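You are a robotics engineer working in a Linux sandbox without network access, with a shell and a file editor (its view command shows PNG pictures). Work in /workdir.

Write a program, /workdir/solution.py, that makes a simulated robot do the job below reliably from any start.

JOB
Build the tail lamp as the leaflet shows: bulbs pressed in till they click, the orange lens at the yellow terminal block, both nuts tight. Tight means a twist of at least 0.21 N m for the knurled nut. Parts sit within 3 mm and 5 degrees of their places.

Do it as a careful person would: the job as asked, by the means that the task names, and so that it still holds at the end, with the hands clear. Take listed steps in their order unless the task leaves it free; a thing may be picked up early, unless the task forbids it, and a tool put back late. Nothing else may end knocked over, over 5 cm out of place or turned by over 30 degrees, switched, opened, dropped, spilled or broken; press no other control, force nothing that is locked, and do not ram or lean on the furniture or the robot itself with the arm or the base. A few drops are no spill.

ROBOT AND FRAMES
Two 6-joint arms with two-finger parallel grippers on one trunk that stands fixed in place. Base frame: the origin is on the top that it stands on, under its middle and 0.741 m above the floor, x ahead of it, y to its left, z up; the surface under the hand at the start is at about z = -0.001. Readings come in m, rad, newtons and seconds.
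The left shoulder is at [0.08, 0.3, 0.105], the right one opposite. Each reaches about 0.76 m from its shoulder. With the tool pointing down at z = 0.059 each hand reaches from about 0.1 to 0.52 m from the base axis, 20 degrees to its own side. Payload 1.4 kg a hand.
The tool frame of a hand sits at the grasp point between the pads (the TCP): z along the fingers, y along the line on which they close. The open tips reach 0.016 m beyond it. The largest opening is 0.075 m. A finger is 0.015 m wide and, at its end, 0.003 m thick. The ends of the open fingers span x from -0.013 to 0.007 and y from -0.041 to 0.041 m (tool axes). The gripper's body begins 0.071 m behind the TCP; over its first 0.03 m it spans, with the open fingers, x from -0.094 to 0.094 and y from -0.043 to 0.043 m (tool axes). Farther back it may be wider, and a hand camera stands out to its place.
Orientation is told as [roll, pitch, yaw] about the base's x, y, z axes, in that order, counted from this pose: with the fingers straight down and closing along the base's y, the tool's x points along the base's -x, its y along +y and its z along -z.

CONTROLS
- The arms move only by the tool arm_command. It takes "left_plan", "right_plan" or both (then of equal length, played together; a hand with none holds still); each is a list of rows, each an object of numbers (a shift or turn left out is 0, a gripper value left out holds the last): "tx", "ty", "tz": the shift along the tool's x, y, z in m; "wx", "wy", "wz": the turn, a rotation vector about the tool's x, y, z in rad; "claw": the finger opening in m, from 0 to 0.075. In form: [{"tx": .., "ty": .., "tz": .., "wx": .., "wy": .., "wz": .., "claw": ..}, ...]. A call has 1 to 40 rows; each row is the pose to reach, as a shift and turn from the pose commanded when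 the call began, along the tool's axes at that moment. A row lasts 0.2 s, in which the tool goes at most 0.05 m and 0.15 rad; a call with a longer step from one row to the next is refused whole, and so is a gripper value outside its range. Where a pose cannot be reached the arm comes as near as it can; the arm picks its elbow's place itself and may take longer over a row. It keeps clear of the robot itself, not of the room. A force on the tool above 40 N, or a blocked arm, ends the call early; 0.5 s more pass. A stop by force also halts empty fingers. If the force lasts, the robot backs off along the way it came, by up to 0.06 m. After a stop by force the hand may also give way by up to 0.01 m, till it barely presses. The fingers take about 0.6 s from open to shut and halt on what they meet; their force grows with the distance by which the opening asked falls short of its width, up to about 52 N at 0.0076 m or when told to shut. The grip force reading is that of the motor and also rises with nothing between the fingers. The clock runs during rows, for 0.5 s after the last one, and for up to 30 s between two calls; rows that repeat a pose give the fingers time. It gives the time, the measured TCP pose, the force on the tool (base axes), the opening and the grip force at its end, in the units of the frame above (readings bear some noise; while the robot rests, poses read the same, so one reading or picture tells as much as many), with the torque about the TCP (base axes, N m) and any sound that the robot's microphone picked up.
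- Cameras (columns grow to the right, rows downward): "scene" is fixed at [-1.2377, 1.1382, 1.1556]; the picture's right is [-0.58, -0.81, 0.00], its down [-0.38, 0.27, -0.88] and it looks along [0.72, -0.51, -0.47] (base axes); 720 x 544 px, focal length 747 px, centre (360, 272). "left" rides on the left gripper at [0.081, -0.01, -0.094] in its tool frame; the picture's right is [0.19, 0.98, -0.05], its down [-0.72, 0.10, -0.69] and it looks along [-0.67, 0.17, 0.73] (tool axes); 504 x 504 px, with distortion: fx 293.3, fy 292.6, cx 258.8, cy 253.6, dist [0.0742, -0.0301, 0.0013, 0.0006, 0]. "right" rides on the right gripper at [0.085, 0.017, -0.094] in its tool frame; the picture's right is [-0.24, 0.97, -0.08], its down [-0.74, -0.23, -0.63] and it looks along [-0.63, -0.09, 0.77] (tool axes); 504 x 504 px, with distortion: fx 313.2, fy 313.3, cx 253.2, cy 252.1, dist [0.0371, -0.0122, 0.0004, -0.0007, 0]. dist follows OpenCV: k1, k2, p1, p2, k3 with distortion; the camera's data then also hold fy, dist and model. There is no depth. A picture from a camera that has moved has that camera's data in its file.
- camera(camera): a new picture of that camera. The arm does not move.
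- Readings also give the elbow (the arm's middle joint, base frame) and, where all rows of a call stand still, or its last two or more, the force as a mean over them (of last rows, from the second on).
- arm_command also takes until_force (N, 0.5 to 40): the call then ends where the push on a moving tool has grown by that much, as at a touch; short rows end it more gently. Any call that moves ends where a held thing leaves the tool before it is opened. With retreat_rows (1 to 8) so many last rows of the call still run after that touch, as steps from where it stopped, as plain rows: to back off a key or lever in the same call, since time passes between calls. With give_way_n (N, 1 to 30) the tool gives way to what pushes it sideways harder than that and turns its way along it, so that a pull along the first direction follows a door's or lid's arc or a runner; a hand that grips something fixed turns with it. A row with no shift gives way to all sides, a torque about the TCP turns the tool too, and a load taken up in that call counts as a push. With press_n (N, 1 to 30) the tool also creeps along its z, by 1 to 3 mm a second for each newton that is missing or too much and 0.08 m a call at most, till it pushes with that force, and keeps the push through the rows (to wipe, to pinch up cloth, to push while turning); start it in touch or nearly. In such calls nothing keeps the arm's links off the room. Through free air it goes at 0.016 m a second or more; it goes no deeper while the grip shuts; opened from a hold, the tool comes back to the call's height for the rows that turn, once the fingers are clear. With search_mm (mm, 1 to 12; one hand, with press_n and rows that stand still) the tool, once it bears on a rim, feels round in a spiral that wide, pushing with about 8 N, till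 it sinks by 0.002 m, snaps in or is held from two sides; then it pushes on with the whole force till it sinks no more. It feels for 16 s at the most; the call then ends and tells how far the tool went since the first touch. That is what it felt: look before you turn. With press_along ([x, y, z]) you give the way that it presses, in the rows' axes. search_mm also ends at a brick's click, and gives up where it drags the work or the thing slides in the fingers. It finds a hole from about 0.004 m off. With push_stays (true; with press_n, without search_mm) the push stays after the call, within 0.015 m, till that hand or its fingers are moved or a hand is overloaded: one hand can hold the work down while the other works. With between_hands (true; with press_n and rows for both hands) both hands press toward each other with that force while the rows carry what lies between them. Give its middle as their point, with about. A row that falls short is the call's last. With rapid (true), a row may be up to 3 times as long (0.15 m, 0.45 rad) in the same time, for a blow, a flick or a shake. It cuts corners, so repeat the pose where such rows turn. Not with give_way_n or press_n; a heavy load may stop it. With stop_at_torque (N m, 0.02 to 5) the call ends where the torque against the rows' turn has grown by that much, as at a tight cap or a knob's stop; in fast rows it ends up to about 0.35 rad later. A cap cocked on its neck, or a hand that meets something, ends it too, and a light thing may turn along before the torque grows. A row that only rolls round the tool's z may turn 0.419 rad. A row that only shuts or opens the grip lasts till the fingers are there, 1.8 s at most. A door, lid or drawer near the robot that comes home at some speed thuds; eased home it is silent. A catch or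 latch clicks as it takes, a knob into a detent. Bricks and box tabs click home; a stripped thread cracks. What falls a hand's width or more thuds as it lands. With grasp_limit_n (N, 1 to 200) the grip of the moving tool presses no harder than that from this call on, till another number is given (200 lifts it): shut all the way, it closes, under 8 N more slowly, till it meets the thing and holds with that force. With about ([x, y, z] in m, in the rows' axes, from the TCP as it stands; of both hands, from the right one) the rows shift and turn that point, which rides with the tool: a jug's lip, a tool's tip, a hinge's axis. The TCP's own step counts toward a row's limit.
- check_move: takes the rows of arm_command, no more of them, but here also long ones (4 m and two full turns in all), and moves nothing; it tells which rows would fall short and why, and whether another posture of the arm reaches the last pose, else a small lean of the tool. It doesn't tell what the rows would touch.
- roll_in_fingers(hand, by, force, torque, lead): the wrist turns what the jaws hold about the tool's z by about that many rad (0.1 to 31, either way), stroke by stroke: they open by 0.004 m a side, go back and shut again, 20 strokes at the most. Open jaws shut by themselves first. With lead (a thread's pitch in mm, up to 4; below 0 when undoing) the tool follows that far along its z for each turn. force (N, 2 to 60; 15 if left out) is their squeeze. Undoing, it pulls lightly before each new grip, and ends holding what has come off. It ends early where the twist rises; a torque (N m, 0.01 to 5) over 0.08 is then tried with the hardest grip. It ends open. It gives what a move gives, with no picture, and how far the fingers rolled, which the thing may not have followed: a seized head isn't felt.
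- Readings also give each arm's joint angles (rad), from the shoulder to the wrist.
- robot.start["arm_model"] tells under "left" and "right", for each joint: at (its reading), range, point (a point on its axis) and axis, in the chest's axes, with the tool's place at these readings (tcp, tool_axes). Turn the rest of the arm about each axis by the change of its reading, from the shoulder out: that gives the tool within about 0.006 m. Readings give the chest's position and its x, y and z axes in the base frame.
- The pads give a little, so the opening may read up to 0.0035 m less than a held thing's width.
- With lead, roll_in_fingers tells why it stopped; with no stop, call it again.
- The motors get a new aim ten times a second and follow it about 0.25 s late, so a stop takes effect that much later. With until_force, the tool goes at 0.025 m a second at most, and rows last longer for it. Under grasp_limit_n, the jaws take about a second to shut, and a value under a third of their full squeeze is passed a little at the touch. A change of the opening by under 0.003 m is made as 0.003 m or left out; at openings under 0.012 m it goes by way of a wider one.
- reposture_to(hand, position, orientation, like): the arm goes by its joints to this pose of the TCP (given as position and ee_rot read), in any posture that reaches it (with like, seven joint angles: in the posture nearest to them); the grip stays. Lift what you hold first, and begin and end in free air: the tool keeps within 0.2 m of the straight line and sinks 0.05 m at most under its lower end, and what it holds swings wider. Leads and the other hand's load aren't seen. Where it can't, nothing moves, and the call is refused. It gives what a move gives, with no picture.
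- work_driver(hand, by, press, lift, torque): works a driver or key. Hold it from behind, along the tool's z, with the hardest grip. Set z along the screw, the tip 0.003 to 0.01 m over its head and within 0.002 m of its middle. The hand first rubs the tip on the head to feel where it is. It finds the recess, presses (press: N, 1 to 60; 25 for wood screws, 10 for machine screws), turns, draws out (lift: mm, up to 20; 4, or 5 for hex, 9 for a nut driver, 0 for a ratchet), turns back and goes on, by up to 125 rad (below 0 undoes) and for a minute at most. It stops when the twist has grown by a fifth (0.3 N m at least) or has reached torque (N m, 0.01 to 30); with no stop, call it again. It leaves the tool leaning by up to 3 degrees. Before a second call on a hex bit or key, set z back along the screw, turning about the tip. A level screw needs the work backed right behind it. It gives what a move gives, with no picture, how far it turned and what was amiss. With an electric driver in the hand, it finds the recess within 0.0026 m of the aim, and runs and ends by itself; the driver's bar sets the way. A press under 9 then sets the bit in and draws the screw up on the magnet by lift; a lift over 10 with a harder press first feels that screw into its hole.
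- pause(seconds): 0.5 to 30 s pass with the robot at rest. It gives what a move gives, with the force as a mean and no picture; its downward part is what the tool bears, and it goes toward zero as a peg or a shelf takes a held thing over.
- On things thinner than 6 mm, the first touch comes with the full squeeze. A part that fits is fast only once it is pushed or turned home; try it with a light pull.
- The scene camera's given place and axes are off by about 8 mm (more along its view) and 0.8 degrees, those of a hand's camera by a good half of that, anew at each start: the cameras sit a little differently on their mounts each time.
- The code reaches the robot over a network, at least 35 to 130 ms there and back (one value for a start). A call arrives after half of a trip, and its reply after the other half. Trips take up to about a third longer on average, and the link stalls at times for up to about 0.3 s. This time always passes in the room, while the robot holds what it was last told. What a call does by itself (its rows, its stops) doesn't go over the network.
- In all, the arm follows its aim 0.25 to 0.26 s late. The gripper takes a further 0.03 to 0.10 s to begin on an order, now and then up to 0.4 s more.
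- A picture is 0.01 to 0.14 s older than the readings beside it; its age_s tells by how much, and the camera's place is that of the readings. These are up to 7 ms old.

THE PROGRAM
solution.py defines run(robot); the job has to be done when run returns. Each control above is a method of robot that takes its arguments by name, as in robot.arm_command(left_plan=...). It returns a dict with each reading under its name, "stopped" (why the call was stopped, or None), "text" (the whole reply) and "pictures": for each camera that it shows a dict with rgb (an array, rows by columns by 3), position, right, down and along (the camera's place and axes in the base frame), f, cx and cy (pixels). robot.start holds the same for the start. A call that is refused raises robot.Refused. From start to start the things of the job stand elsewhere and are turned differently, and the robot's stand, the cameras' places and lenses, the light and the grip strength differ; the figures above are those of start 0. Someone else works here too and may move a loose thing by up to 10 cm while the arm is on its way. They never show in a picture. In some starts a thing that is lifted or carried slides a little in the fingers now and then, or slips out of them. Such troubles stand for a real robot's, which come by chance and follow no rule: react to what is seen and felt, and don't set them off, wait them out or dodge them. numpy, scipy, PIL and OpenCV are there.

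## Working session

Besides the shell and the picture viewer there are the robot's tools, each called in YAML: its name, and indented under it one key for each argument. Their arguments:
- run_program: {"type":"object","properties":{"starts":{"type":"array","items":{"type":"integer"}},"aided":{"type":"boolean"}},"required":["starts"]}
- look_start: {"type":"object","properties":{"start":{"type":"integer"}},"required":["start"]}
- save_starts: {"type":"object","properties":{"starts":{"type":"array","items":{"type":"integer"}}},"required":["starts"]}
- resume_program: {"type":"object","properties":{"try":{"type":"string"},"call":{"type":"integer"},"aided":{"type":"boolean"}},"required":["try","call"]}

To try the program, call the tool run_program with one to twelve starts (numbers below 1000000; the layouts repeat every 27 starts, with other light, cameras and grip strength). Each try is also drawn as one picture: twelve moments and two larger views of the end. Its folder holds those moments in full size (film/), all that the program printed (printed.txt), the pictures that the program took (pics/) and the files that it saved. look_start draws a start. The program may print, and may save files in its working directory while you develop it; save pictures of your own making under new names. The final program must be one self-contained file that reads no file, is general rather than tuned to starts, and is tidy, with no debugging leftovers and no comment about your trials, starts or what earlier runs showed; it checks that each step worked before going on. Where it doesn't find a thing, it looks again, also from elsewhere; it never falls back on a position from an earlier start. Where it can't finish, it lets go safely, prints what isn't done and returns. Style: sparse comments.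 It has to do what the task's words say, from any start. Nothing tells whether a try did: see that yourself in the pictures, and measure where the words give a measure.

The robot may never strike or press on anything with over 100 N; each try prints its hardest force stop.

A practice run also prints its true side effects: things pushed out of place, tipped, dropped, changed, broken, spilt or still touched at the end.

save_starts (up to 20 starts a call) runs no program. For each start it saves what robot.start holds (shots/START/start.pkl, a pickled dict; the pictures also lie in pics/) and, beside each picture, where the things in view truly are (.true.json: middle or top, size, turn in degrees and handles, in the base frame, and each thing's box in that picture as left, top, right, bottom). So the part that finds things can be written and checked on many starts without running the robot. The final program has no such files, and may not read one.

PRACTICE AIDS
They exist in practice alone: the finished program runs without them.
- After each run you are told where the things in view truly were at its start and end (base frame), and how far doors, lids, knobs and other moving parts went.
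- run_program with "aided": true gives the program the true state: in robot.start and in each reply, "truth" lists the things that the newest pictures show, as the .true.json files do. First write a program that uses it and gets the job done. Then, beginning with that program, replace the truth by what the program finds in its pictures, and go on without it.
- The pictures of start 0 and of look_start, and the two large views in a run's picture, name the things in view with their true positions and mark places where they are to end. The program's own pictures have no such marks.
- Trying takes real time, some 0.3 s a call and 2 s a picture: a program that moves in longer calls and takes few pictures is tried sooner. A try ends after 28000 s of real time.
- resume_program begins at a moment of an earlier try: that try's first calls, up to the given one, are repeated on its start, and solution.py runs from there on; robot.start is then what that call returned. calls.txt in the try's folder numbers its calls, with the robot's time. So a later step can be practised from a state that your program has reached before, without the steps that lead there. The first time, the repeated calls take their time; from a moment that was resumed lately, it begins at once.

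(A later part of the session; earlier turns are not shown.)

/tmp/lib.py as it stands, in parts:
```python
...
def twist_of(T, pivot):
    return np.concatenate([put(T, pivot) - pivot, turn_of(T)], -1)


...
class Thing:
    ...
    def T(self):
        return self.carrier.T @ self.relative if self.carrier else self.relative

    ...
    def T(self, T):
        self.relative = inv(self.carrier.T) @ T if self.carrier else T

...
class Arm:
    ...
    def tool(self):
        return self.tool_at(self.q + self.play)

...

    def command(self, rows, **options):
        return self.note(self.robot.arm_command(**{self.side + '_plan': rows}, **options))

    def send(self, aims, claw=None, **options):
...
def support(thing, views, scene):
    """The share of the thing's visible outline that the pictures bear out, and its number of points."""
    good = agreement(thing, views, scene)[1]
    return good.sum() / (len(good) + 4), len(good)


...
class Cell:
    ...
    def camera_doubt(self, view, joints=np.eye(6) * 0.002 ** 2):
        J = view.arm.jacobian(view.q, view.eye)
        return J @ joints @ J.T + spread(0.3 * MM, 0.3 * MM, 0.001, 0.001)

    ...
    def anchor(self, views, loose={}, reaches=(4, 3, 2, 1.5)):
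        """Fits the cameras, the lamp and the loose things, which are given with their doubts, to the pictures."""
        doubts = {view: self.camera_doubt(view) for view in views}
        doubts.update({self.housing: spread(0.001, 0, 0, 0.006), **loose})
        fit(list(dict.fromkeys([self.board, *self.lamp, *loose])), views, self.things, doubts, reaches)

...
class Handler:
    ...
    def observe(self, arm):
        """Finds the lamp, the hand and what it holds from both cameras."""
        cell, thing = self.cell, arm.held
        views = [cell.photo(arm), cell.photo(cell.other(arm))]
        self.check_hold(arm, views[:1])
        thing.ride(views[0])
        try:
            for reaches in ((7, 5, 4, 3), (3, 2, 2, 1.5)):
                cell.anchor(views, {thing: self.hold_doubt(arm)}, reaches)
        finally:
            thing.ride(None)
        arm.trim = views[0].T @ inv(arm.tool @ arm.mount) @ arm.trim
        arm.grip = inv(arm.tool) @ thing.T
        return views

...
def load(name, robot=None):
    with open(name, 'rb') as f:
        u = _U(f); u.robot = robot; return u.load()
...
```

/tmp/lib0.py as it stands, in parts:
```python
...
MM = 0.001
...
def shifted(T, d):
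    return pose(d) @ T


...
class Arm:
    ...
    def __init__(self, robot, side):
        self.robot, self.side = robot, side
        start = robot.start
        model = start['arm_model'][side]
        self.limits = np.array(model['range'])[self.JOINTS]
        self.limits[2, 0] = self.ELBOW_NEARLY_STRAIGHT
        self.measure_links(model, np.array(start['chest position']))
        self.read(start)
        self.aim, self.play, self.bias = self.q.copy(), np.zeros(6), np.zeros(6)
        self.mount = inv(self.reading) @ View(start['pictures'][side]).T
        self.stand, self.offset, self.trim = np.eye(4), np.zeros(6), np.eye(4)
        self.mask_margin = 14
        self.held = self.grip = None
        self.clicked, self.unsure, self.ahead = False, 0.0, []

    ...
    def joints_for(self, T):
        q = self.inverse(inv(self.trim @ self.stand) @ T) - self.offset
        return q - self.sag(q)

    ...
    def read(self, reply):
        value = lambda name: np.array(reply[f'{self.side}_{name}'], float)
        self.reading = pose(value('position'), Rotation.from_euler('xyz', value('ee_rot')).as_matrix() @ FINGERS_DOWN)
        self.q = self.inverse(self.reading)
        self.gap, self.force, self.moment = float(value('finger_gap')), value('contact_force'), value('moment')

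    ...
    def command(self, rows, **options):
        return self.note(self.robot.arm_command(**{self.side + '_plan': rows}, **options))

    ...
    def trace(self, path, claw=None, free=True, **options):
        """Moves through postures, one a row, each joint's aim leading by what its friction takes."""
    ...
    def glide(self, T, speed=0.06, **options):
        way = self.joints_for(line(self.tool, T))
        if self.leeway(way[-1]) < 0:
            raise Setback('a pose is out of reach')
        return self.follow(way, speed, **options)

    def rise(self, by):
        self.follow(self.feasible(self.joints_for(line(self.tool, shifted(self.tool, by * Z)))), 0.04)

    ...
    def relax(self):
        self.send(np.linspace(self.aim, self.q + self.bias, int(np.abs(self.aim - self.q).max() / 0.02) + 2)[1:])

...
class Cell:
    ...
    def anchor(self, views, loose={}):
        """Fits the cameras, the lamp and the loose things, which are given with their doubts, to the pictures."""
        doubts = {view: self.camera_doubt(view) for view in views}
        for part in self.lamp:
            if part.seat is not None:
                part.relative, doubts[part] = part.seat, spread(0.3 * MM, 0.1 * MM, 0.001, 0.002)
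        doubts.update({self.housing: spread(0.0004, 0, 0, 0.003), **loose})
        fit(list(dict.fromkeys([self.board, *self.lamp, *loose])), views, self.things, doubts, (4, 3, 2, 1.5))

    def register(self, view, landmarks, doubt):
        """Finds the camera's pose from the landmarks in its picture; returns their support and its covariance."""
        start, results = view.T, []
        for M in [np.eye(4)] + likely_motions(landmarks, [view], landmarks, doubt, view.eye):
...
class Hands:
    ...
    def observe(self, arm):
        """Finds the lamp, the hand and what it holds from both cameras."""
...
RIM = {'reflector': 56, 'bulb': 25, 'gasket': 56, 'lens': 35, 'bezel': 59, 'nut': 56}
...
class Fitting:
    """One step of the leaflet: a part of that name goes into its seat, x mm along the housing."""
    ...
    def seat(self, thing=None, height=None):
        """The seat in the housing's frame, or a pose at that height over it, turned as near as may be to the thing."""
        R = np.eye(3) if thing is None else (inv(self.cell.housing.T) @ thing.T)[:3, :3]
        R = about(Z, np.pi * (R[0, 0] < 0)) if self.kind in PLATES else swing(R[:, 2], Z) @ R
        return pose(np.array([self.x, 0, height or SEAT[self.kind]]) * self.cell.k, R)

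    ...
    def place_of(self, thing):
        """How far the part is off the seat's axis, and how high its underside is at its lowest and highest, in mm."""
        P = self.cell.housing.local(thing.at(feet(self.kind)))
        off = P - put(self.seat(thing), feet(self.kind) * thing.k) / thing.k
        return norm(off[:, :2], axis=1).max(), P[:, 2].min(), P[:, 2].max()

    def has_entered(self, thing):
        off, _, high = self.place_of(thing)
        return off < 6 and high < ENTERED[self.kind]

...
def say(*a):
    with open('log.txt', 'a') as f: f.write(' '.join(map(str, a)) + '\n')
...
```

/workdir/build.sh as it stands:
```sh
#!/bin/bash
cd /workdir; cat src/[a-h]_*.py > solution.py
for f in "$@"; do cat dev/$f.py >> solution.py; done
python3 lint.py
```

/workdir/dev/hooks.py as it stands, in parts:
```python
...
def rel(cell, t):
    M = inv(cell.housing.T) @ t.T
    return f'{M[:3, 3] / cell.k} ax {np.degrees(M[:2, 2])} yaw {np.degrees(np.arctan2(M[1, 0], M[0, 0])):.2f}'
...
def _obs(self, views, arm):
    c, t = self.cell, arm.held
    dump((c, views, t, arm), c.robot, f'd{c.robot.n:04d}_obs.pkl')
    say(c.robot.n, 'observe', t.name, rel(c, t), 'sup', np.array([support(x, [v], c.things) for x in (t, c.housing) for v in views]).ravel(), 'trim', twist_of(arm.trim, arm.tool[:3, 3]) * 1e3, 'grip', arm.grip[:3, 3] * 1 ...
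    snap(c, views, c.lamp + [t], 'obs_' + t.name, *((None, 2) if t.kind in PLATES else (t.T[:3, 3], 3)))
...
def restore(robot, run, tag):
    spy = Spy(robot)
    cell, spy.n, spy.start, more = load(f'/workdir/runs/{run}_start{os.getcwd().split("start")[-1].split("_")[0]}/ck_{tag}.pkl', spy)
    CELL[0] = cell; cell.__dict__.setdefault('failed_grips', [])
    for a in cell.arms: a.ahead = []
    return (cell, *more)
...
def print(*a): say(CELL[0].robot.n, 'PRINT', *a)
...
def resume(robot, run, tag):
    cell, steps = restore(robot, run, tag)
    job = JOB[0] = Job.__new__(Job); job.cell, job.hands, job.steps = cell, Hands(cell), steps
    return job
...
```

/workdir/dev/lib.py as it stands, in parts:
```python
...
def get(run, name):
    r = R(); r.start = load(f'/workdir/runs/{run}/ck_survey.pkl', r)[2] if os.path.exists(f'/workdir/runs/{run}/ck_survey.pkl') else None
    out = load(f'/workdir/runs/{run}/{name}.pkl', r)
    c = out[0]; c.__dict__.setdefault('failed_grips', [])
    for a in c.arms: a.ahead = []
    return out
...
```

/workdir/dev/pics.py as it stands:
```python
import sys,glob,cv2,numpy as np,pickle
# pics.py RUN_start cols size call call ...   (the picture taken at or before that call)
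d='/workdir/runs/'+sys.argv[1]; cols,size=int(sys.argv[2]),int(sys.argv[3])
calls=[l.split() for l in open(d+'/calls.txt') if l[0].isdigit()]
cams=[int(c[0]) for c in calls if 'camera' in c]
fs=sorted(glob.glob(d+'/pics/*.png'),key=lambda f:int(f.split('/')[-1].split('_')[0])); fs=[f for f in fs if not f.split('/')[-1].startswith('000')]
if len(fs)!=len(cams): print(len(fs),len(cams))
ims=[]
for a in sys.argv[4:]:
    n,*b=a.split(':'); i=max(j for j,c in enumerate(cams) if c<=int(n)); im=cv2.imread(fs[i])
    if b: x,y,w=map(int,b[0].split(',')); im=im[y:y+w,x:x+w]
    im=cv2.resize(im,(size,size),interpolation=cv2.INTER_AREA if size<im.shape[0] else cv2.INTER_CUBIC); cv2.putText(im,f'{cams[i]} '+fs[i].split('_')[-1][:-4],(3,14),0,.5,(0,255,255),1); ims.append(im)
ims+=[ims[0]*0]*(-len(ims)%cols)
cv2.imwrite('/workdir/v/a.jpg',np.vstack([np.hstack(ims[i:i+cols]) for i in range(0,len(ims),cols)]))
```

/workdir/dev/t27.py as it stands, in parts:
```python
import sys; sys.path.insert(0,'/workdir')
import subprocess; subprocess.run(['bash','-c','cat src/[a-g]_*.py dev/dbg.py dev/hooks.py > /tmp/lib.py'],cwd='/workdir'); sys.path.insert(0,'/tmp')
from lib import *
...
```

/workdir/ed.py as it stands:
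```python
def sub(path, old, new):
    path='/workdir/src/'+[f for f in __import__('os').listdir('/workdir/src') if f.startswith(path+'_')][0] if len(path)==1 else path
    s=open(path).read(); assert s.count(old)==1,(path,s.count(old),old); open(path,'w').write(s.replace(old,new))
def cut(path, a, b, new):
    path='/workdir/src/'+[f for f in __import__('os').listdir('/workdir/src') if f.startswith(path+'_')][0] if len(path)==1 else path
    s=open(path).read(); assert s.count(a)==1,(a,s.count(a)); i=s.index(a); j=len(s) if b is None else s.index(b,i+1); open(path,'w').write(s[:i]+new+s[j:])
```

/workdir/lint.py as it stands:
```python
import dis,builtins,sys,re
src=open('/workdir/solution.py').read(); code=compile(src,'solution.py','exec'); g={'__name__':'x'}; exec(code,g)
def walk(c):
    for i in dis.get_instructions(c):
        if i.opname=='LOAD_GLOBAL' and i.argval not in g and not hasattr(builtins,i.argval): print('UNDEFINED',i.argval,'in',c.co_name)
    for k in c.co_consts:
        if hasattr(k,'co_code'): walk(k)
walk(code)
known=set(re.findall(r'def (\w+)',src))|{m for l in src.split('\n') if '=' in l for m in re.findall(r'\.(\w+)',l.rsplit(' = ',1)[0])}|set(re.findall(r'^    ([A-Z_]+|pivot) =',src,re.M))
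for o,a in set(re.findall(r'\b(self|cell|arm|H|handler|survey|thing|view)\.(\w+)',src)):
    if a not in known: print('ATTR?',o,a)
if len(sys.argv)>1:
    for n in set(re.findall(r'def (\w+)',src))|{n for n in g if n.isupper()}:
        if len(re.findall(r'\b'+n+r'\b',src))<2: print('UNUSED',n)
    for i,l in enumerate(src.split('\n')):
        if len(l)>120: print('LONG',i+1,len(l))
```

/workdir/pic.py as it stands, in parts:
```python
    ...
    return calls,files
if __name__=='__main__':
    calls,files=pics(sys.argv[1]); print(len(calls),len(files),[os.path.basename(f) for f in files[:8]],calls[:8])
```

View /workdir/v/a.jpg

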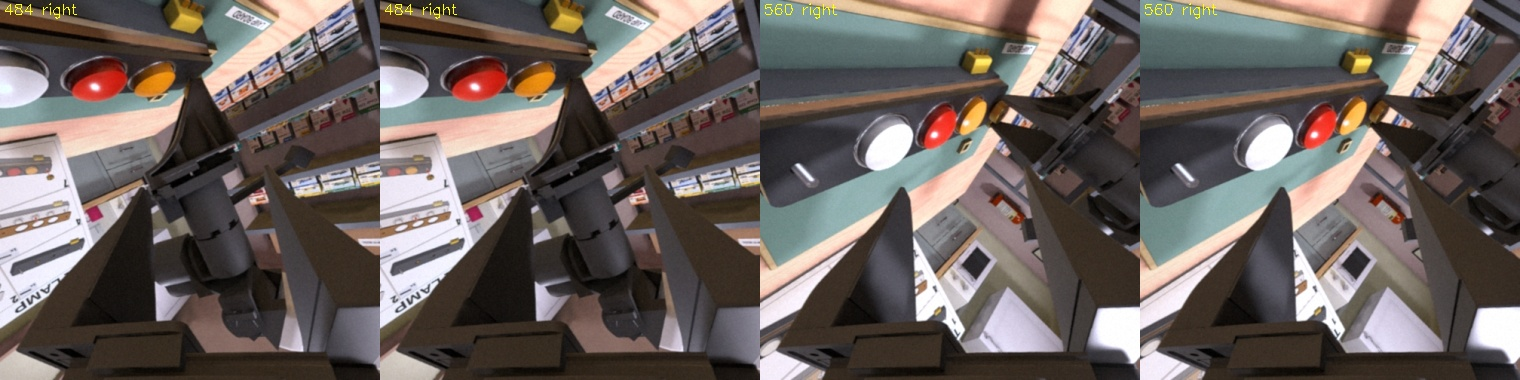

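```bash
cd /workdir && grep "CHECKPOINT\|STEP" runs/039_start179/log.txt | sed 's/CHECKPOINT [0-9]* /ck/; s/ cpu.*//' | tr '\n' ' '; echo; for d in runs/039_start*; do python3 - $d <<'E'
import sys,re
t=0;o=''
for l in open(sys.argv[1]+'/log.txt'):
    if 'STEP' in l: t=0
    if ' TURN ' in l:
        w=l.split()
        if t==0: z=w[2]
        t+=len(w)-5 if w[4]=='True' else int(w[3])
        if w[4]=='True': o+=f' {z}:{t/48:.2f}'
print(sys.argv[1][-3:],o,end=' | ')
E
done
cat > dev/r_x.py <<'E'
def run(robot):
    try:
        tag = int(open('/workdir/tag').read())
        job = resume(robot, '039', tag); cell = job.cell
        F = Fitting(cell, *job.steps[0]); arm = F.arm = cell.left; F.thing = arm.held; H = F.hands; rim = RIM[F.kind]
        for i in range(10):
            H.observe(arm)
            d = 1.6 * MM * np.array([np.cos(2.4 * (i // 2)), np.sin(2.4 * (i // 2)), 0])
            at = lambda h: shifted(cell.housing.T @ F.seat(F.thing, h) @ inv(arm.grip), d)
            arm.glide(at(rim + 5), 0.03)
            arm.glide(shifted(at(rim), -0.006 * Z), 0.02, free=False)
            say('LANDED', np.array(F.place_of(F.thing)), arm.force)
            if not F.has_entered(F.thing):
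                if i % 2 == 0:
                    r = arm.command([{}] * 3, press_n=5, search_mm=4, press_along=(arm.reading[:3, :3].T @ -Z).tolist())
                    arm.aim, arm.unsure = arm.q.copy(), 0.8
                    say('SEARCHED', np.array(F.place_of(F.thing)), arm.force, r['text'][:0])
                else:
                    a = np.arange(1, 41) * 2 * np.pi / 10
                    P = np.c_[np.cos(a), np.sin(a), 0 * a] * np.linspace(0.5, 4, 40)[:, None] * MM
                    arm.trace(arm.joints_for(shifted(at(rim), P - 0.006 * Z)), free=False)
                    say('STIRRED', np.array(F.place_of(F.thing)), arm.force)
            H.observe(arm); arm.relax()
            arm.rise(0.02); say('RISEN', np.array(F.place_of(F.thing)), arm.force)
    except Exception: say('EXC', traceback.format_exc())
E
./build.sh dbg hooks r_x
```

```text
CHECKPOINT survey 99 99 STEP reflector 0 ck99 ck114 126 STEP bulb -56.0 ck126 ck144 157 STEP bulb 0.0 ck157 ck197 209 STEP bulb 56.0 ck209 ck249 261 STEP gasket 0 ck261 ck278 290 STEP orange lens -56.0 ck290 ck307 319 STEP red lens 0.0 ck319 ck337 363 STEP white lens 56.0 ck363 ck380 434 STEP bezel 0 ck434 ck452 473 STEP nut -112.0 ck473 ck491 ck539 696 STEP nut 112.0 ck696 ck711 ck752 
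175  47.7:5.38 48.0:5.31 | 176  48.9:7.02 49.7:6.92 | 177  42.7:0.10 48.4:5.65 | 178  48.0:5.10 47.7:5.06 | 179  48.3:5.69 48.2:5.65 | 180  49.2:6.44 49.1:6.42 | 181  47.7:5.35 48.1:5.38 | 183  49.5:6.94 49.5:7.00 | 
```

```bash
cd /workdir && echo 491 > tag
```

```text
(no output)
```

resume_program:
  try: "039_start179"
  call: 491

```text
start 179: the program ran to its end; ended at 826 s after 88 calls; force stops 0; side effects: tl nut0 is still touched; picture: runs/040_start179/film.png
truly, at the start (base frame, m): lamp housing middle [0.215, 0.231, 0.029], turned -89.0 degrees; reflector plate middle [0.226, -0.198, 0.011], turned -89.0 degrees; cork gasket middle [0.305, -0.195, 0.012], turned 90.0 degrees; lamp bezel middle [0.38, -0.197, 0.01], turned 91.0 degrees; orange lens middle [0.395, 0.328, 0.014], turned -175.0 degrees; red lens middle [0.328, 0.249, 0.014], turned 180.0 degrees; white lens middle [0.345, 0.145, 0.014], turned 112.0 degrees; push-in bulb middle [0.247, 0.403, 0.019], turned 93.0 degrees; push-in bulb middle [0.298, 0.455, 0.01], turned -23.0 degrees; push-in bulb middle [0.409, 0.414, 0.01], turned -13.0 degrees; knurled nut middle [0.237, 0.473, 0.008], turned 128.0 degrees; knurled nut middle [0.398, 0.483, 0.008], turned 44.0 degrees; plate board middle [0.298, -0.198, 0.0], turned -89.0 degrees; tape board middle [0.324, -0.255, -0.155], turned -94.0 degrees; lamp board middle [0.293, 0.307, 0.0], turned -89.0 degrees; engine hood middle [0.194, 0.483, -0.229], turned -90.0 degrees
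truly, at the end (base frame, m): lamp housing middle [0.216, 0.231, 0.029], turned -90.0 degrees; reflector plate middle [0.225, 0.232, 0.027], turned -90.0 degrees; cork gasket middle [0.224, 0.232, 0.032], turned 90.0 degrees; lamp bezel middle [0.224, 0.231, 0.04], turned 90.0 degrees; orange lens middle [0.223, 0.292, 0.044], turned -167.0 degrees; red lens middle [0.223, 0.232, 0.044], turned 113.0 degrees; knurled nut middle [0.223, 0.349, 0.085], turned 106.0 degrees; knurled nut middle [0.399, 0.483, 0.008], turned 44.0 degrees; lamp board middle [0.294, 0.307, 0.0], turned -89.0 degrees; small brown carton left bottom flap middle [0.21, 0.113, -0.151], turned to 0.0 degrees (shut 90.0, open 0.0); radiator grille middle [0.226, 0.297, -0.224], turned -90.0 degrees; dashboard middle [0.241, 0.35, -0.227], turned -90.0 degrees; small brown carton front bottom flap middle [0.226, 0.081, -0.158], turned to 0.0 degrees (shut 90.0, open 0.0); bench seat middle [0.241, 0.411, -0.225], turned -90.0 degrees; engine hood middle [0.194, 0.483, -0.229], turned -90.0 degrees; tailgate middle [0.197, 0.227, -0.233], turned -90.0 degrees
truly, parts that move: small brown carton left bottom flap turns from 90 (shut) to 0 (open) degrees: 0 at the start, 0 to 0 on the way, 0 at the end; small brown carton front bottom flap turns from 90 (shut) to 0 (open) degrees: 0 at the start, 0 to 0 on the way, 0 at the end
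```

```bash
cd /workdir && ./lg 040 179 100 400 | sed 's/yaw.* H/H/; s/\. / /g' | cut -c1-230
```

```text
493 observe nut [-112.64 0.33 69.97] ax [-0.77 1.35] H [225.53 234.34]
LANDED [ 0.99 50.04 50.17] [ 0.3 -0.9 0.9]
497 observe nut [-113.02 0.43 49.85] ax [ 0.68 -1.9 ] H [225.47 234.35]
RISEN [ 0.42 67.18 67.64] [ 0.4 0 -2.2]
501 observe nut [-112.69 0.54 67.61] ax [-0.98 0.06] H [225.56 234.15]
LANDED [ 0.67 55.04 55.14] [-0.1 0 7.7]
STIRRED [ 1.56 48.39 48.78] [-2.5 -2.6 -1.9]
506 observe nut [-113.41 1.2 47.53] ax [ 1.87 -0.03] H [225.63 234.2 ]
RISEN [ 1.31 64.71 65.26] [ 0.4 0 -2.3]
 track check_hold nut 0.62 credit 0.62 [ 0.08 0.25 0.24 -43.79 28.83 1.41]
510 observe nut [-111.89 1.47 65.6 ] ax [-0.49 2.02] H [225.68 234.33]
LANDED [ 2.51 55.27 55.36] [-0.4 0.6 7.7]
513 arm_command {'the left tool went since the first touch': [-0.0005, 0.0005, 0.0]}
SEARCHED [ 2.95 55.36 55.66] [-1.9 1.5 8.3] 
 track check_hold nut 0.65 credit 0.65 [ -0.01 -0.02 -0.24 31.21 -18.35 0.53]
515 observe nut [-113.69 -1.91 55.84] ax [ 1.51 -0.39] H [225.39 234.35]
RISEN [ 2.22 66.49 67.12] [-1.8 -1.3 -3.3]
519 observe nut [-110.58 -0.91 67.04] ax [2.19 1.21] H [225.56 234.13]
LANDED [ 1.94 55.63 55.75] [1.3 1 7.5]
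STIRRED [ 1.76 55.43 55.64] [-2.1 -0.6 6.1]
 track check_hold nut 0.57 credit 0.57 [ 0.25 0.09 -0.12 1.83 5.61 0.07]
524 observe nut [-111.7 -1.86 55.92] ax [-0.09 1.19] H [225.47 234.32]
RISEN [ 1.76 72.28 72.71] [ 0.3 -0.2 -1.5]
528 observe nut [-112.54 -1.48 72.04] ax [0.53 2.31] H [225.49 234.35]
LANDED [ 2.04 55.38 55.5 ] [1.3 1.1 7.5]
531 arm_command {'the left tool went since the first touch': [0.0006, 0.0011, -0.0031]}
SEARCHED [ 1.25 52.24 52.59] [0.3 1.3 1.5] 
533 observe nut [-111.52 -0.19 52.91] ax [ 0.73 -2.97] H [225.5 234.14]
RISEN [ 3.2 67.37 68.04] [ 0 1.3 -2.7]
537 observe nut [-110.01 -2.53 67.07] ax [-1.24 -1.43] H [225.57 234.14]
LANDED [ 2.61 55.43 55.54] [-0.8 1.3 7.7]
STIRRED [ 1.28 55.29 55.72] [-2.5 -1 5.4]
542 observe nut [-111.31 -1.12 54.92] ax [ 2.44 -1.6 ] H [225.55 234.12]
RISEN [ 1.26 71.88 72.95] [-0.4 -0.5 -3.2]
546 observe nut [-110.62 -0.09 72.78] ax [ 0.62 -2.35] H [225.57 234.09]
LANDED [ 0.76 50.26 50.31] [ 1.1 -1.2 1 ]
550 observe nut [-112.21 0.21 50.34] ax [1.1 0.03] H [225.82 234.11]
RISEN [ 1.56 67.4 67.8 ] [ 1.8 -0.9 -1.4]
554 observe nut [-112.72 0.6 67.64] ax [-0.74 1.38] H [225.8 234.31]
LANDED [ 0.14 55.41 55.48] [1.1 0 6.2]
STIRRED [ 1.09 55.6 55.77] [-2.2 -2 3.9]
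 track check_hold nut 0.65 credit 0.65 [ 0.24 0.39 -0.37 31.37 -19.6 -0.24]
559 observe nut [-113.66 -0.71 55.7 ] ax [0.93 0.6 ] H [225.66 234.22]
RISEN [ 1.76 73.57 73.93] [ 0.3 -0.6 -2.5]
563 observe nut [-113.41 -0.95 73.97] ax [0.86 1.55] H [225.64 234.08]
LANDED [ 3.03 55.43 55.53] [-1 0.2 5.9]
566 arm_command {'the left tool went since the first touch': [-0.0005, 0.0005, 0.0]}
SEARCHED [ 3.27 55.44 55.97] [-2.5 2.7 7.8] 
568 observe nut [-112.72 -3.79 55.37] ax [ 3.22 -0.91] H [225.65 234.05]
RISEN [ 5.75 67.84 68.72] [-0.4 0 -3 ]
572 observe nut [-105.92 -1.83 68.77] ax [1.04 1.04] H [225.61 233.87]
LANDED [ 3.77 55.64 55.97] [ 2.1 -0.9 5.6]
STIRRED [ 1.97 55.59 55.82] [-0.8 -1.6 4.5]
577 observe nut [-109.99 -0.05 55.28] ax [ 1.39 -1.55] H [225.58 234.02]
RISEN [ 1.97 72.12 72.66] [-1.1 -0.1 -2.5]
```

```bash
cd /workdir
grep "observe orange" runs/039_start175/log.txt | sed 's/  */ /g; s/observe.*trim/trim/; s/grip.*H/H/'
cat > dev/replay.py <<'E'
from lib import *
import glob
def replay(run,ck,last,show=True):
    cell=get(run,f'ck_{ck}')[0]; H=Hands(cell); arm=[a for a in cell.arms if a.held][0]
    for a in cell.arms: a.placed=False
    for f in sorted(glob.glob(f'../runs/{run}/d*_obs.pkl')):
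        n=int(f[-12:-8])
        if not ck<n<=last: continue
        c,views,t,a=get(run,f[-13:-4]); V={}
        for v in views:
            b=getattr(cell,v.arm.side)
            if np.abs(b.q-v.arm.q).max()>0.002: b.placed=False
            b.q,b.play,b.gap=v.arm.q,v.arm.play,v.arm.gap; v.arm=b; v.T=b.tool@b.mount; V[b]=v
        arm.held.T=arm.tool@arm.grip; cell.photo=lambda b:V[b]
        H.observe(arm)
        lamp=np.array([[support(x,[v],cell.things) for x in cell.lamp] for v in views]); s=(lamp[...,0]*lamp[...,1]).sum(1)/lamp[...,1].sum(1)
        if show: print(n,rel(cell,arm.held)[:42],'H',cell.housing.T[:2,3]*1e3,s,[twist_of(b.trim,b.tool[:3,3])[:3]*1e3 for b in cell.arms])
    return cell,views
if __name__=='__main__': replay(sys.argv[1],int(sys.argv[2]),int(sys.argv[3]))
E
python3 - <<'E'
from ed import *
sub('c',"self.clicked, self.unsure, self.ahead = False, 0.0, []","self.clicked = self.placed = False\n        self.unsure, self.ahead = 0.0, []")
sub('c',"""    def command(self, rows, **options):
""","""    def command(self, rows, **options):
        self.placed = False
""")
sub('e',"doubts = {view: self.camera_doubt(view) for view in views}\n        for part in self.lamp:","doubts = {view: self.camera_doubt(view) * (0.02 if view.arm.placed else 1) for view in views}\n        for part in self.lamp:")
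sub('e',"""views, self.things, doubts, (4, 3, 2, 1.5))
""","""views, self.things, doubts, (4, 3, 2, 1.5))
        for view in views:
            arm = view.arm
            arm.trim, arm.placed = view.T @ inv(arm.tool @ arm.mount) @ arm.trim, True
""")
sub('g',"        arm.trim = views[0].T @ inv(arm.tool @ arm.mount) @ arm.trim\n","")
sub('dev/lib.py',"a.ahead = []","a.ahead = []; a.__dict__.setdefault('placed', False)")
sub('dev/hooks.py',"a.ahead = []","a.ahead = []; a.__dict__.setdefault('placed', False)")
E
grep -n "anchor(" src/*.py | cut -c1-120; cd dev; python3 replay.py 039_start175 344 371 | sed 's/array//g; s/  */ /g'
```

```text
346 trim [-0.41 -0.13 0.32 -0.44 1.53 0.19] H [260.14 152.92]
350 trim [-0.71 0.33 -0.15 1. 3.45 0.94] H [260.33 153.44]
353 trim [0.54 0.7 0.02 0.2 0.05 4.29] H [260.92 153.6 ]
357 trim [ 1.1 0.22 -0.01 -1.49 1.43 3.06] H [262.1 153.78]
360 trim [ 2.34 0.79 -0.14 -1.57 1.75 8.8 ] H [263.03 153.86]
364 trim [ 2.7 0.38 -0.05 -1.63 1.76 7.55] H [263.92 153.94]
367 trim [ 3.62 0.58 -0.09 -2.12 2.39 10.77] H [264.33 153.86]
371 trim [ 4.07 0.81 0.01 -2.37 3.2 13.14] H [265. 153.85]
src/e_cell.py:193:    def anchor(self, views, loose={}):
src/f_survey.py:59:        cell.anchor([view])
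src/g_hands.py:148:        cell.anchor(views)
src/g_hands.py:153:        cell.anchor(views, {thing: self.hold_doubt(arm)})
src/h_job.py:170:            cell.anchor([cell.photo(each) for each in cell.arms], {nut: spread(0.0003, 0.0015, 0.002, 0
src/h_job.py:202:        cell.anchor(views)
346 [-55.49 -0.52 66.45] ax [-0.46 1.2 ] ya H [260.13 152.94] [0.86 0.85] [([-0.41, -0.11, 0.25]), ([ 0.37, -0.39, 0.14])]
350 [-56.05 -0.58 30.83] ax [2.33 7.12] yaw H [260.41 153.48] [0.79 0.34] [([-0.69, 0.32, -0.19]), ([ 0.41, -0.44, 0.11])]
353 [-56.7 0.69 49.41] ax [0.87 0.07] yaw H [260.26 153.44] [0.86 0.34] [([0.14, 0.47, 0.04]), ([ 0.47, -0.46, 0.16])]
357 [-55.91 -1.02 30.78] ax [2.7 8.13] yaw H [260.38 153.49] [0.82 0.34] [([-0.35, -0.15, 0.02]), ([ 0.5 , -0.45, 0.19])]
360 [-57.36 -0.31 49.09] ax [ 1.06 -0.06] ya H [260.34 153.62] [0.81 0.32] [([ 0.17, 0.38, -0.05]), ([ 0.51, -0.48, 0.25])]
364 [-55.87 -0.11 31.19] ax [2.61 7.17] yaw H [260.4 153.74] [0.81 0.31] [([-0.21, 0.03, -0.05]), ([ 0.62, -0.46, 0.39])]
367 [-56.99 0.23 48.29] ax [1.7 4.02] yaw H [260.37 153.77] [0.82 0.27] [([ 0.16, 0.34, -0.03]), ([ 0.73, -0.44, 0.63])]
371 [-56.72 2.23 27.88] ax [ 0.41 -0.92] ya H [259.77 153.43] [0.86 0.51] [([-0.37, 0.28, 0.17]), ([ 1.36, -0.37, 1.34])]
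```

```bash
cd /workdir/dev && cat > t58.py <<'E'
from lib import *
import glob
def flow(a,b):
    ga,gb=(cv2.cvtColor(v.rgb,cv2.COLOR_RGB2GRAY) for v in (a,b))
    p=cv2.goodFeaturesToTrack(ga,300,0.01,6,mask=a.free&b.free); q,st,_=cv2.calcOpticalFlowPyrLK(ga,gb,p,None)
    return np.median((q-p)[st[:,0]>0,0],0)
for run in ('039_start175','039_start176','039_start180'):
  prev=None; o=''
  for f in sorted(glob.glob(f'../runs/{run}/d*_obs.pkl')):
    c,views,t,a=get(run,f[-13:-4]); n=int(f[-12:-8]); v=views[1]
    if prev and n-prev[0]<=6:
        fl=flow(prev[1],v); dq=(v.q-prev[1].q)*1e3
        if norm(fl)>0.4 or np.abs(dq).max()>2.5: print(run[-3:],n,t.name,fl,dq.round(1))
    prev=n,v
E
python3 t58.py
```

```text
175 114 reflector [0.8  0.42] [0. 0. 0. 0. 0. 0.]
175 121 reflector [ 0.34 -0.34] [0. 0. 0. 0. 0. 0.]
175 350 orange lens [-2.19 -3.08] [0. 0. 0. 0. 0. 0.]
175 401 red lens [-1.17  0.26] [0. 0. 0. 0. 0. 0.]
175 485 bezel [6.62 4.55] [0. 0. 0. 0. 0. 0.]
176 355 gasket [15.33  9.43] [0. 0. 0. 0. 0. 0.]
180 130 reflector [ 3.01 -0.05] [0. 0. 0. 0. 0. 0.]
180 685 bezel [ 0.98 -0.28] [0. 0. 0. 0. 0. 0.]
180 689 bezel [-0.33  0.3 ] [0. 0. 0. 0. 0. 0.]
180 692 bezel [ 0.98 -0.04] [0. 0. 0. 0. 0. 0.]
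```

```bash
cd /workdir/dev && cat > t59.py <<'E'
from lib import *
import glob,json
for run,ns in (('039_start175',(344,480,395)),('039_start176',(349,)),('039_start180',(124,))):
  L=pickle.load(open(f'../runs/{run}/calls.pkl','rb'))
  for (n,name,k,r),(n2,_,_,r2) in zip(L,L[1:]):
    if n in ns:
        s='left' if 'left_plan' in k else 'right'
        print(run[-3:],n,s,len(k[s+'_plan']),(np.array(r2[s+'_position'])-r[s+'_position'])*1e3,(np.array(r2[s+'_joint angles'])-r[s+'_joint angles'])*1e3,r[s+'_joint angles'],r[s+'_finger_gap'],r2[s+'_finger_gap'])
print(open('../runs/039_start175/pics/395_left.json').read()[:600])
E
python3 t59.py; python3 pics.py 039_start176 2 500 351 355
```

```text
175 344 right 14 [0.7 2.  1.4] [  0.  -2.   0.   0. -11.   0.   0.] [1.107, 0.234, 0.0, 1.548, 0.702, 1.527, 0.236] 0.075 0.075
175 395 right 31 [-0.7 -0.7 -1.3] [2. 0. 0. 2. 0. 0. 2.] [1.384, -0.38, 0.0, 2.777, -0.447, 1.735, -1.587] 0.075 0.075
175 480 left 35 [-1.  -0.4  0.1] [9. 2. 0. 0. 0. 0. 0.] [1.077, -1.206, 0.0, 2.328, 1.213, 1.976, 0.869] 0.0745 0.0745
176 349 left 26 [-0.4 -0.2 -0.1] [5. 0. 0. 0. 0. 0. 0.] [1.047, -1.058, 0.0, 2.128, 1.367, 1.759, 0.531] 0.0746 0.0746
180 124 left 12 [-0.1 -0.3  0.1] [ 2. -2.  0.  0.  0.  0.  2.] [-0.733, -0.754, 0.0, 2.375, 1.34, 0.855, 0.792] 0.0751 0.0751
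{"position": [0.1624, 0.2212, 0.1377], "right": [0.0723, 0.9971, -0.0248], "down": [0.5429, -0.0185, 0.8396], "along": [0.8366, -0.0741, -0.5427], "f": 300.1, "cx": 244.9, "cy": 258.3, "fy": 299.6, "dist": [0.0359, -0.0347, -0.0002, 0.0001, 0], "model": "radial", "age_s": 0.018}
```

View /workdir/v/a.jpg

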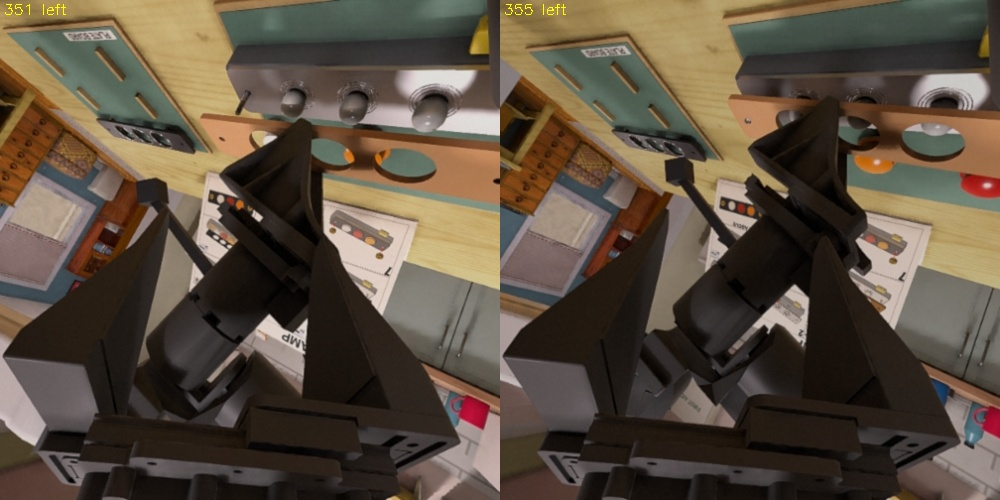

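```bash
cd /workdir && ./lg 039 180 500 400 | sed 's/yaw.*sup/sup/; s/trim.*grip/grip/; s/\. / /g; s/ H .*//' | awk '($1>=160 && $1<=330) || ($1>=678 && $1<=790) || ($1=="track" && n>=160 && n<=330) {print} $1+0>0 {n=$1}' | grep -v "settle" | cut -c1-150;  ./lg 039 176 500 400 | grep -B5 -A3 "no longer" | grep -v settle | cut -c1-130
```

```text
163 observe bulb [-54.34 2.25 38.01] ax [0.29 0.04] sup [ 0.69 35 0.79 24 0.58 53 0.73 67 ] grip [-3.58 0.52 40.83] [-1.57 -2.33 5.45]
169 observe bulb [-54.98 -0.95 38.38] ax [-0.3 0.25] sup [ 0.77 35 0.79 20 0.61 53 0.72 67 ] grip [-3.29 0.44 40.47] [-1.37 -2.25 5.87]
175 arm_command {'heard': 'snap'}
 track verify bulb 0.81 credit 0.81 [ 0.17 -0 0.04 -4.92 12.67 1.84]
180 VERIFY bulb 0.81 [-55.93 0.01 14.07] ax [-0.24 0.74] yaw 72.18
180 STEP bulb 0.0 cpu 33
182 GRASP left bulb [302.02 315.45 17.59] [0.74 0.25 0.62] cost 7.6 tilt -41.0 gap 29
 track grasp bulb 0.54 credit 0.54 [ 0.12 -2.42 0.84 0.31 20.26 -3.13]
200 GRASP left bulb [396.76 135.13 33.01] [0 0.01 1 ] cost 1.2 tilt -5.0 gap 39
 track grasp bulb 0.32 credit 0.30 [-0.97 0.03 -0.07 -4.42 1.68 0.05]
204 PRINT Setback: the bulb is no longer where it was seen.
207 STEP bulb 0.0 cpu 34
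207 GRASP left bulb [364.8 335.66 17.35] [-0.04 -0.98 0.21] cost 6.9 tilt -54.0 gap 29
 track grasp bulb 0.67 credit 0.67 [ -4.35 -0.06 -0.12 8.57 -16.58 -30.12]
227 GRASP left bulb [172.69 406.02 16.01] [-0.7 0.69 0.17] cost 5.4 tilt -37.0 gap 39
 track grasp bulb 0.76 credit 0.76 [ 4.37 1.42 -0.37 21.79 12.95 -67.37]
244 GRASP left bulb [412.99 132.56 50.16] [-0.08 0.02 1 ] cost 1.3 tilt -5.0 gap 39
 track grasp bulb 0.22 credit 0.04 [ 0.59 -4.38 -1.66 12.76 33.66 -62.08]
247 PRINT Setback: the bulb is no longer where it was seen.
247 STEP bulb 0.0 cpu 42
255 SEARCH bulb [array([470.67, 163.02, 9.11])] [0.71 0.68 0.5 ] cpu 44
257 GRASP left bulb [470.67 163.02 9.11] [-0.13 0.96 0.26] cost 14.8 tilt 56.0 gap 28
 track grasp bulb 0.67 credit 0.62 [-1.48 0.42 -0.01 -4.07 -1.43 6.96]
275 GRASP left bulb [172.67 406.55 17.73] [-0.7 0.69 0.18] cost 5.1 tilt -37.0 gap 39
 track grasp bulb 0.79 credit 0.79 [ 1.54 -1.47 -0.41 60.46 28.71 -12 ]
293 GRASP left bulb [401.36 128.72 46.13] [-0.03 0.04 1 ] cost 1.3 tilt -5.0 gap 39
 track grasp bulb 0.39 credit 0.39 [ 2.35 5.61 0.21 -0.07 23.63 -52.12]
296 PRINT Setback: the bulb is no longer where it was seen.
296 STEP bulb 0.0 cpu 52
302 SEARCH bulb [array([427.26, 121.99, 16.98])] [0.57 0.56 0.44] cpu 55
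302 GRASP left bulb [427.26 121.99 16.98] [ 0.64 -0.75 0.15] cost 1.8 tilt -57.0 gap 39
 track grasp bulb 0.80 credit 0.80 [ -0.71 1.15 0.11 -1.74 -2.48 -12.68]
323 GRASP left bulb [173.55 404.92 18.35] [-0.69 0.7 0.17] cost 5.1 tilt -37.0 gap 39
 track grasp bulb 0.76 credit 0.76 [ -0.9 1.29 -0.13 12.37 9.45 -18.48]
678 observe bezel [-0.13 0.46 76.32] ax [-0.9 -0.29] sup [ 0.77 296 0.66 168 0.43 10 0.52 47 ] grip [-19.01 -0.09 19.89] [-0.61 15.02 -0.02]
682 observe bezel [-0.93 0.87 55.58] ax [ 2.32 -0.86] sup [ 0.84 295 0.7 183 0.35 13 0.41 47 ] grip [-19.29 -0.09 19.32] [-0.41 13.2 -0.07]
685 observe bezel [ 0.9 1.54 70.62] ax [-0.17 -0.03] sup [ 0.79 295 0.68 173 0.5 18 0.42 47 ] grip [-19.29 -0.1 19.27] [-0.63 13.22 -0.05]
689 observe bezel [-0.68 1.82 51.82] ax [ 3.49 -0.49] sup [ 0.83 293 0.67 172 0.71 35 0.31 46 ] grip [-19.53 -0.07 18.5 ] [-0.48 10.61 -0.09]
692 observe bezel [-0.51 0.97 73.89] ax [0.41 0.13] sup [ 0.78 294 0.7 162 0.42 20 0.53 47 ] grip [-19.62 -0.1 18.47] [-0.6 10.65 -0.07]
696 observe bezel [-0.41 1.55 51.37] ax [ 3.71 -0.11] sup [ 0.81 292 0.68 166 0.69 36 0.31 46 ] grip [-19.49 -0.08 17.31] [-0.68 7.59 -0.08]
696 PRINT Setback: a pose is out of reach.
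708 STEP bezel 0 cpu 107
714 SEARCH bezel [array([ 398.7 , -269.88, 17.98])] [0.73 0.72 0.44] cpu 108
714 GRASP right bezel [ 398.7 -269.88 17.98] [0 0.01 1 ] cost 4.4 tilt -15.0 gap 74
723 LIFT bezel 16.5 [-0.3, -0.5, -3.8] [-0.02, 0.0, -0.01]
731 observe bezel [ 1.99 0.36 73.6 ] ax [-3.69 0.54] sup [ 0.76 296 0.73 111 0.71 17 0.54 24 ] grip [-17.57 -0.17 20.87] [-0.1 17.98 -0.12]
735 observe bezel [-1.12 0.2 45.19] ax [ 0.25 -0.29] sup [ 0.79 286 0.77 78 0.14 3 0.7 23 ] grip [-17.63 -0.15 20.65] [-0.2 17.59 -0.09]
741 VERIFY bezel 0.66 [-0.06 0.12 40.58] ax [ 0.07 -5.5 ] yaw 179.95
741 PRINT Setback: the bezel does not sit in its place.
741 STEP bezel 0 cpu 114
749 SEARCH bezel [array([223.52, 155.33, 47.14])] [0.58 0.57 0.57] cpu 116
751 GRASP right bezel [223.52 155.33 47.14] [-0.14 -0.01 0.99] cost 5.9 tilt -20.0 gap 67
764 VERIFY bezel 0.81 [-0.17 0.35 38 ] ax [-0.06 -0.02] yaw -179.76
764 STEP nut -112.0 cpu 117
767 GRASP left nut [237.47 442.58 14.7 ] [0.01 0.03 1 ] cost 1.8 tilt 0.0 gap 43
790 observe nut [-107.99 -1.79 69.08] ax [-0.16 0.42] sup [ 0.65 36 0.5 12 0.66 51 0.41 39 ] grip [ 1.09 0.08 21.3 ] [ 0.99 1.55 -0.4 ]
 track verify bulb 0.74 credit 0.74 [-0.01 -0.05 -0.12 -0.17 0.49 -0. ]
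268 VERIFY bulb 0.74 [ 0.17 -0.07 13.87] ax [-0.01 0.03] yaw 70.19
268 STEP bulb 56.0 cpu 47
270 GRASP left bulb [260.35 342.96 19.02] [0.68 0.7 0.22] cost 3.1 tilt -56.0 gap 30
 track grasp bulb 0.62 credit 0.17 [-3.59 3.01 1.35 36.45 10.32 60.3 ]
273 PRINT Setback: the bulb is no longer where it was seen.
276 STEP bulb 56.0 cpu 48
282 SEARCH bulb [array([256.26, 346.55, 19.19])] [0.72 0.72 0.41] cpu 51
282 GRASP left bulb [256.26 346.55 19.19] [0.6 0.76 0.25] cost 8.4 tilt -47.0 gap 31
```

```bash
cd /workdir/dev && cat > cl.py <<'E'
from lib import *
L=pickle.load(open(f'../runs/{sys.argv[1]}/calls.pkl','rb'))
for n,name,k,r in L:
    if int(sys.argv[2])<=n<=int(sys.argv[3]) and name=='arm_command':
        s='left' if 'left_plan' in k else 'right'; row=k[s+'_plan'][-1]
        print(n,s[0],len(k[s+'_plan']),(np.array([row.get(a,0) for a in('tx','ty','tz')])*1e3).round(1),np.array(r[s+'_position'])*1e3,r[s+'_contact_force'],r[s+'_moment'],round(r[s+'_finger_gap']*1e3,1),r['stopped'] or '', np.round(r[s+'_joint angles'],2) if len(sys.argv)>4 else '')
E
python3 cl.py 039_start180 236 244 q | sed 's/  */ /g'; python3 cl.py 039_start180 192 200 q| sed 's/  */ /g'; grep -h -A1 "GRASP left bulb" ../runs/039_start*/log.txt | grep "GRASP" | grep "cost [01]\.. tilt -[51]" | sed 's/  */ /g; s/.*bulb//; s/cost.*//' | tr '\n' ';'; python3 pics.py 039_start180 4 380 184 204 229 247
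```

```text
236 l 6 [ 12.9 -1.7 -19.1] [168.9 415.6 42.9] [-0.7, 0.4, -0.9] [0.05, 0.0, 0.01] 20.9 [-1.5 0.11 0. 2.36 1.15 1.09 0.66]
237 l 5 [ 13.5 -1. -15.1] [169.8 415.6 63.7] [-1.6, -0.1, -1.7] [0.08, 0.01, -0.03] 20.9 [-1.5 0.06 0. 2.31 1.24 1.09 0.66]
239 l 38 [289.5 16.5 209.2] [394. 136.9 83.1] [0.4, 0.3, 2.6] [0.02, 0.09, 0.02] 20.9 [ 0.36 -0.03 0. 2.14 0.36 1.27 -0.35]
240 l 5 [18.9 -2.5 20.8] [395.3 136.4 60.1] [-0.2, 0.2, 2.8] [0.01, 0.12, 0.02] 20.9 [ 0.36 0. 0. 2.22 0.23 1.27 -0.35]
241 l 8 [12.6 -0.7 11.9] [404.6 133.3 59.9] [-3.6, 2.7, 9.6] [0.01, 0.17, -0.05] 20.9 [ 0.36 0.01 0. 2.24 0.15 1.28 -0.35]
242 l 3 [-27.5 9.3 -11.7] [407.9 134.7 61.1] [-2.4, 1.9, -0.5] [0.01, -0.05, -0.02] 20.9 [ 0.36 0.01 0. 2.24 0.14 1.29 -0.35]
243 l 2 [0. 0. 0.] [407.6 134.6 60.9] [-0.8, 0.6, -0.8] [-0.02, -0.07, -0.02] 32.8 [ 0.36 0.01 0. 2.24 0.14 1.29 -0.35]
244 l 6 [-27.2 7.8 -25.2] [409. 136.5 88.4] [0.7, -0.4, -2.2] [-0.01, -0.06, -0.07] 32.8 [ 0.36 -0.03 0. 2.16 0.26 1.29 -0.35]
192 l 5 [ 2.6 3.8 -19.6] [305.5 311.7 66.3] [0.2, -0.1, -2.3] [0.0, -0.04, -0.02] 21.4 [-0.04 0.27 0. 1.8 1.27 1.7 0.45]
195 l 25 [ 7. -190.7 -44. ] [394.4 138.5 81.3] [-0.2, 1.0, 2.3] [0.03, 0.06, 0.08] 21.4 [ 0.28 -0. 0. 2.14 0.36 1.04 -0.6 ]
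196 l 5 [21.8 0.9 18.9] [394.6 139. 53.9] [0.1, 0.2, 0.6] [-0.03, 0.09, -0.03] 21.4 [ 0.28 0.04 0. 2.22 0.24 1.05 -0.6 ]
197 l 7 [10.2 -2.5 10.9] [394. 138. 42.8] [-0.4, 1.6, 3.9] [0.05, 0.12, 0.08] 21.4 [ 0.29 0.06 0. 2.25 0.2 1.05 -0.6 ]
198 l 2 [-8.4 3.8 -6.4] [394.1 138.3 43.3] [-1.3, 0.7, -0.5] [0.0, -0.07, 0.03] 21.4 [ 0.29 0.06 0. 2.25 0.2 1.05 -0.6 ]
199 l 2 [0. 0. 0.] [394. 138.2 43.3] [-3.0, 0.1, -0.9] [0.04, -0.02, -0.03] 32.6 [ 0.29 0.06 0. 2.25 0.2 1.05 -0.6 ]
200 l 6 [-25.7 3.8 -25.7] [396.6 138.7 73.3] [0.0, -0.4, -1.8] [0.0, -0.07, -0.02] 32.6 [ 0.28 0.01 0. 2.16 0.32 1.05 -0.6 ]
 [359.52 424.1 34.64] [-0.01 0.02 1. ] ; [436.78 152.03 30.91] [0. 0. 1.] ; [438.26 152.75 31.32] [-0. 0. 1.] ; [235.47 368.57 33.86] [-0. -0.01 1. ] ; [379.06 330.36 19.15] [ 0.98 -0.1 0.19] ; [388.7 159.9 35.6] [-0. 0.01 1. ] ; [357.51 452.75 34.4 ] [-0. 0.02 1. ] ; [294.96 298.96 30.07] [ 0.08 -0.02 1. ] ; [451.9 357.82 30.87] [-0. 0.01 1. ] ; [452.72 357.24 30.56] [-0. 0.01 1. ] ; [249.12 405.35 29.25] [ 0. -0. 1.] ; [188.08 501.83 31.4 ] [-0.02 0.01 1. ] ; [403.82 421.23 30.13] [-0.02 -0. 1. ] ; [396.76 135.13 33.01] [0. 0.01 1. ] ; [412.99 132.56 50.16] [-0.08 0.02 1. ] ; [401.36 128.72 46.13] [-0.03 0.04 1. ] ; [427.26 121.99 16.98] [ 0.64 -0.75 0.15] ; [396.63 135.54 33.26] [-0. 0. 1.] ; [412.36 101.81 17.7 ] [ 0.6 -0.75 0.3 ] ; [396.62 135.52 33.26] [0. 0.01 1. ] ; [281.41 288.41 31.59] [-0.02 -0. 1. ] ; [339.73 261.51 31.63] [-0. -0. 1.] ; [434.77 345.02 32.59] [-0. -0.01 1. ] ; [318.06 262.06 31.04] [-0. 0. 1.] ; [262.3 342.77 31.93] [-0. 0.02 1. ] ;
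```

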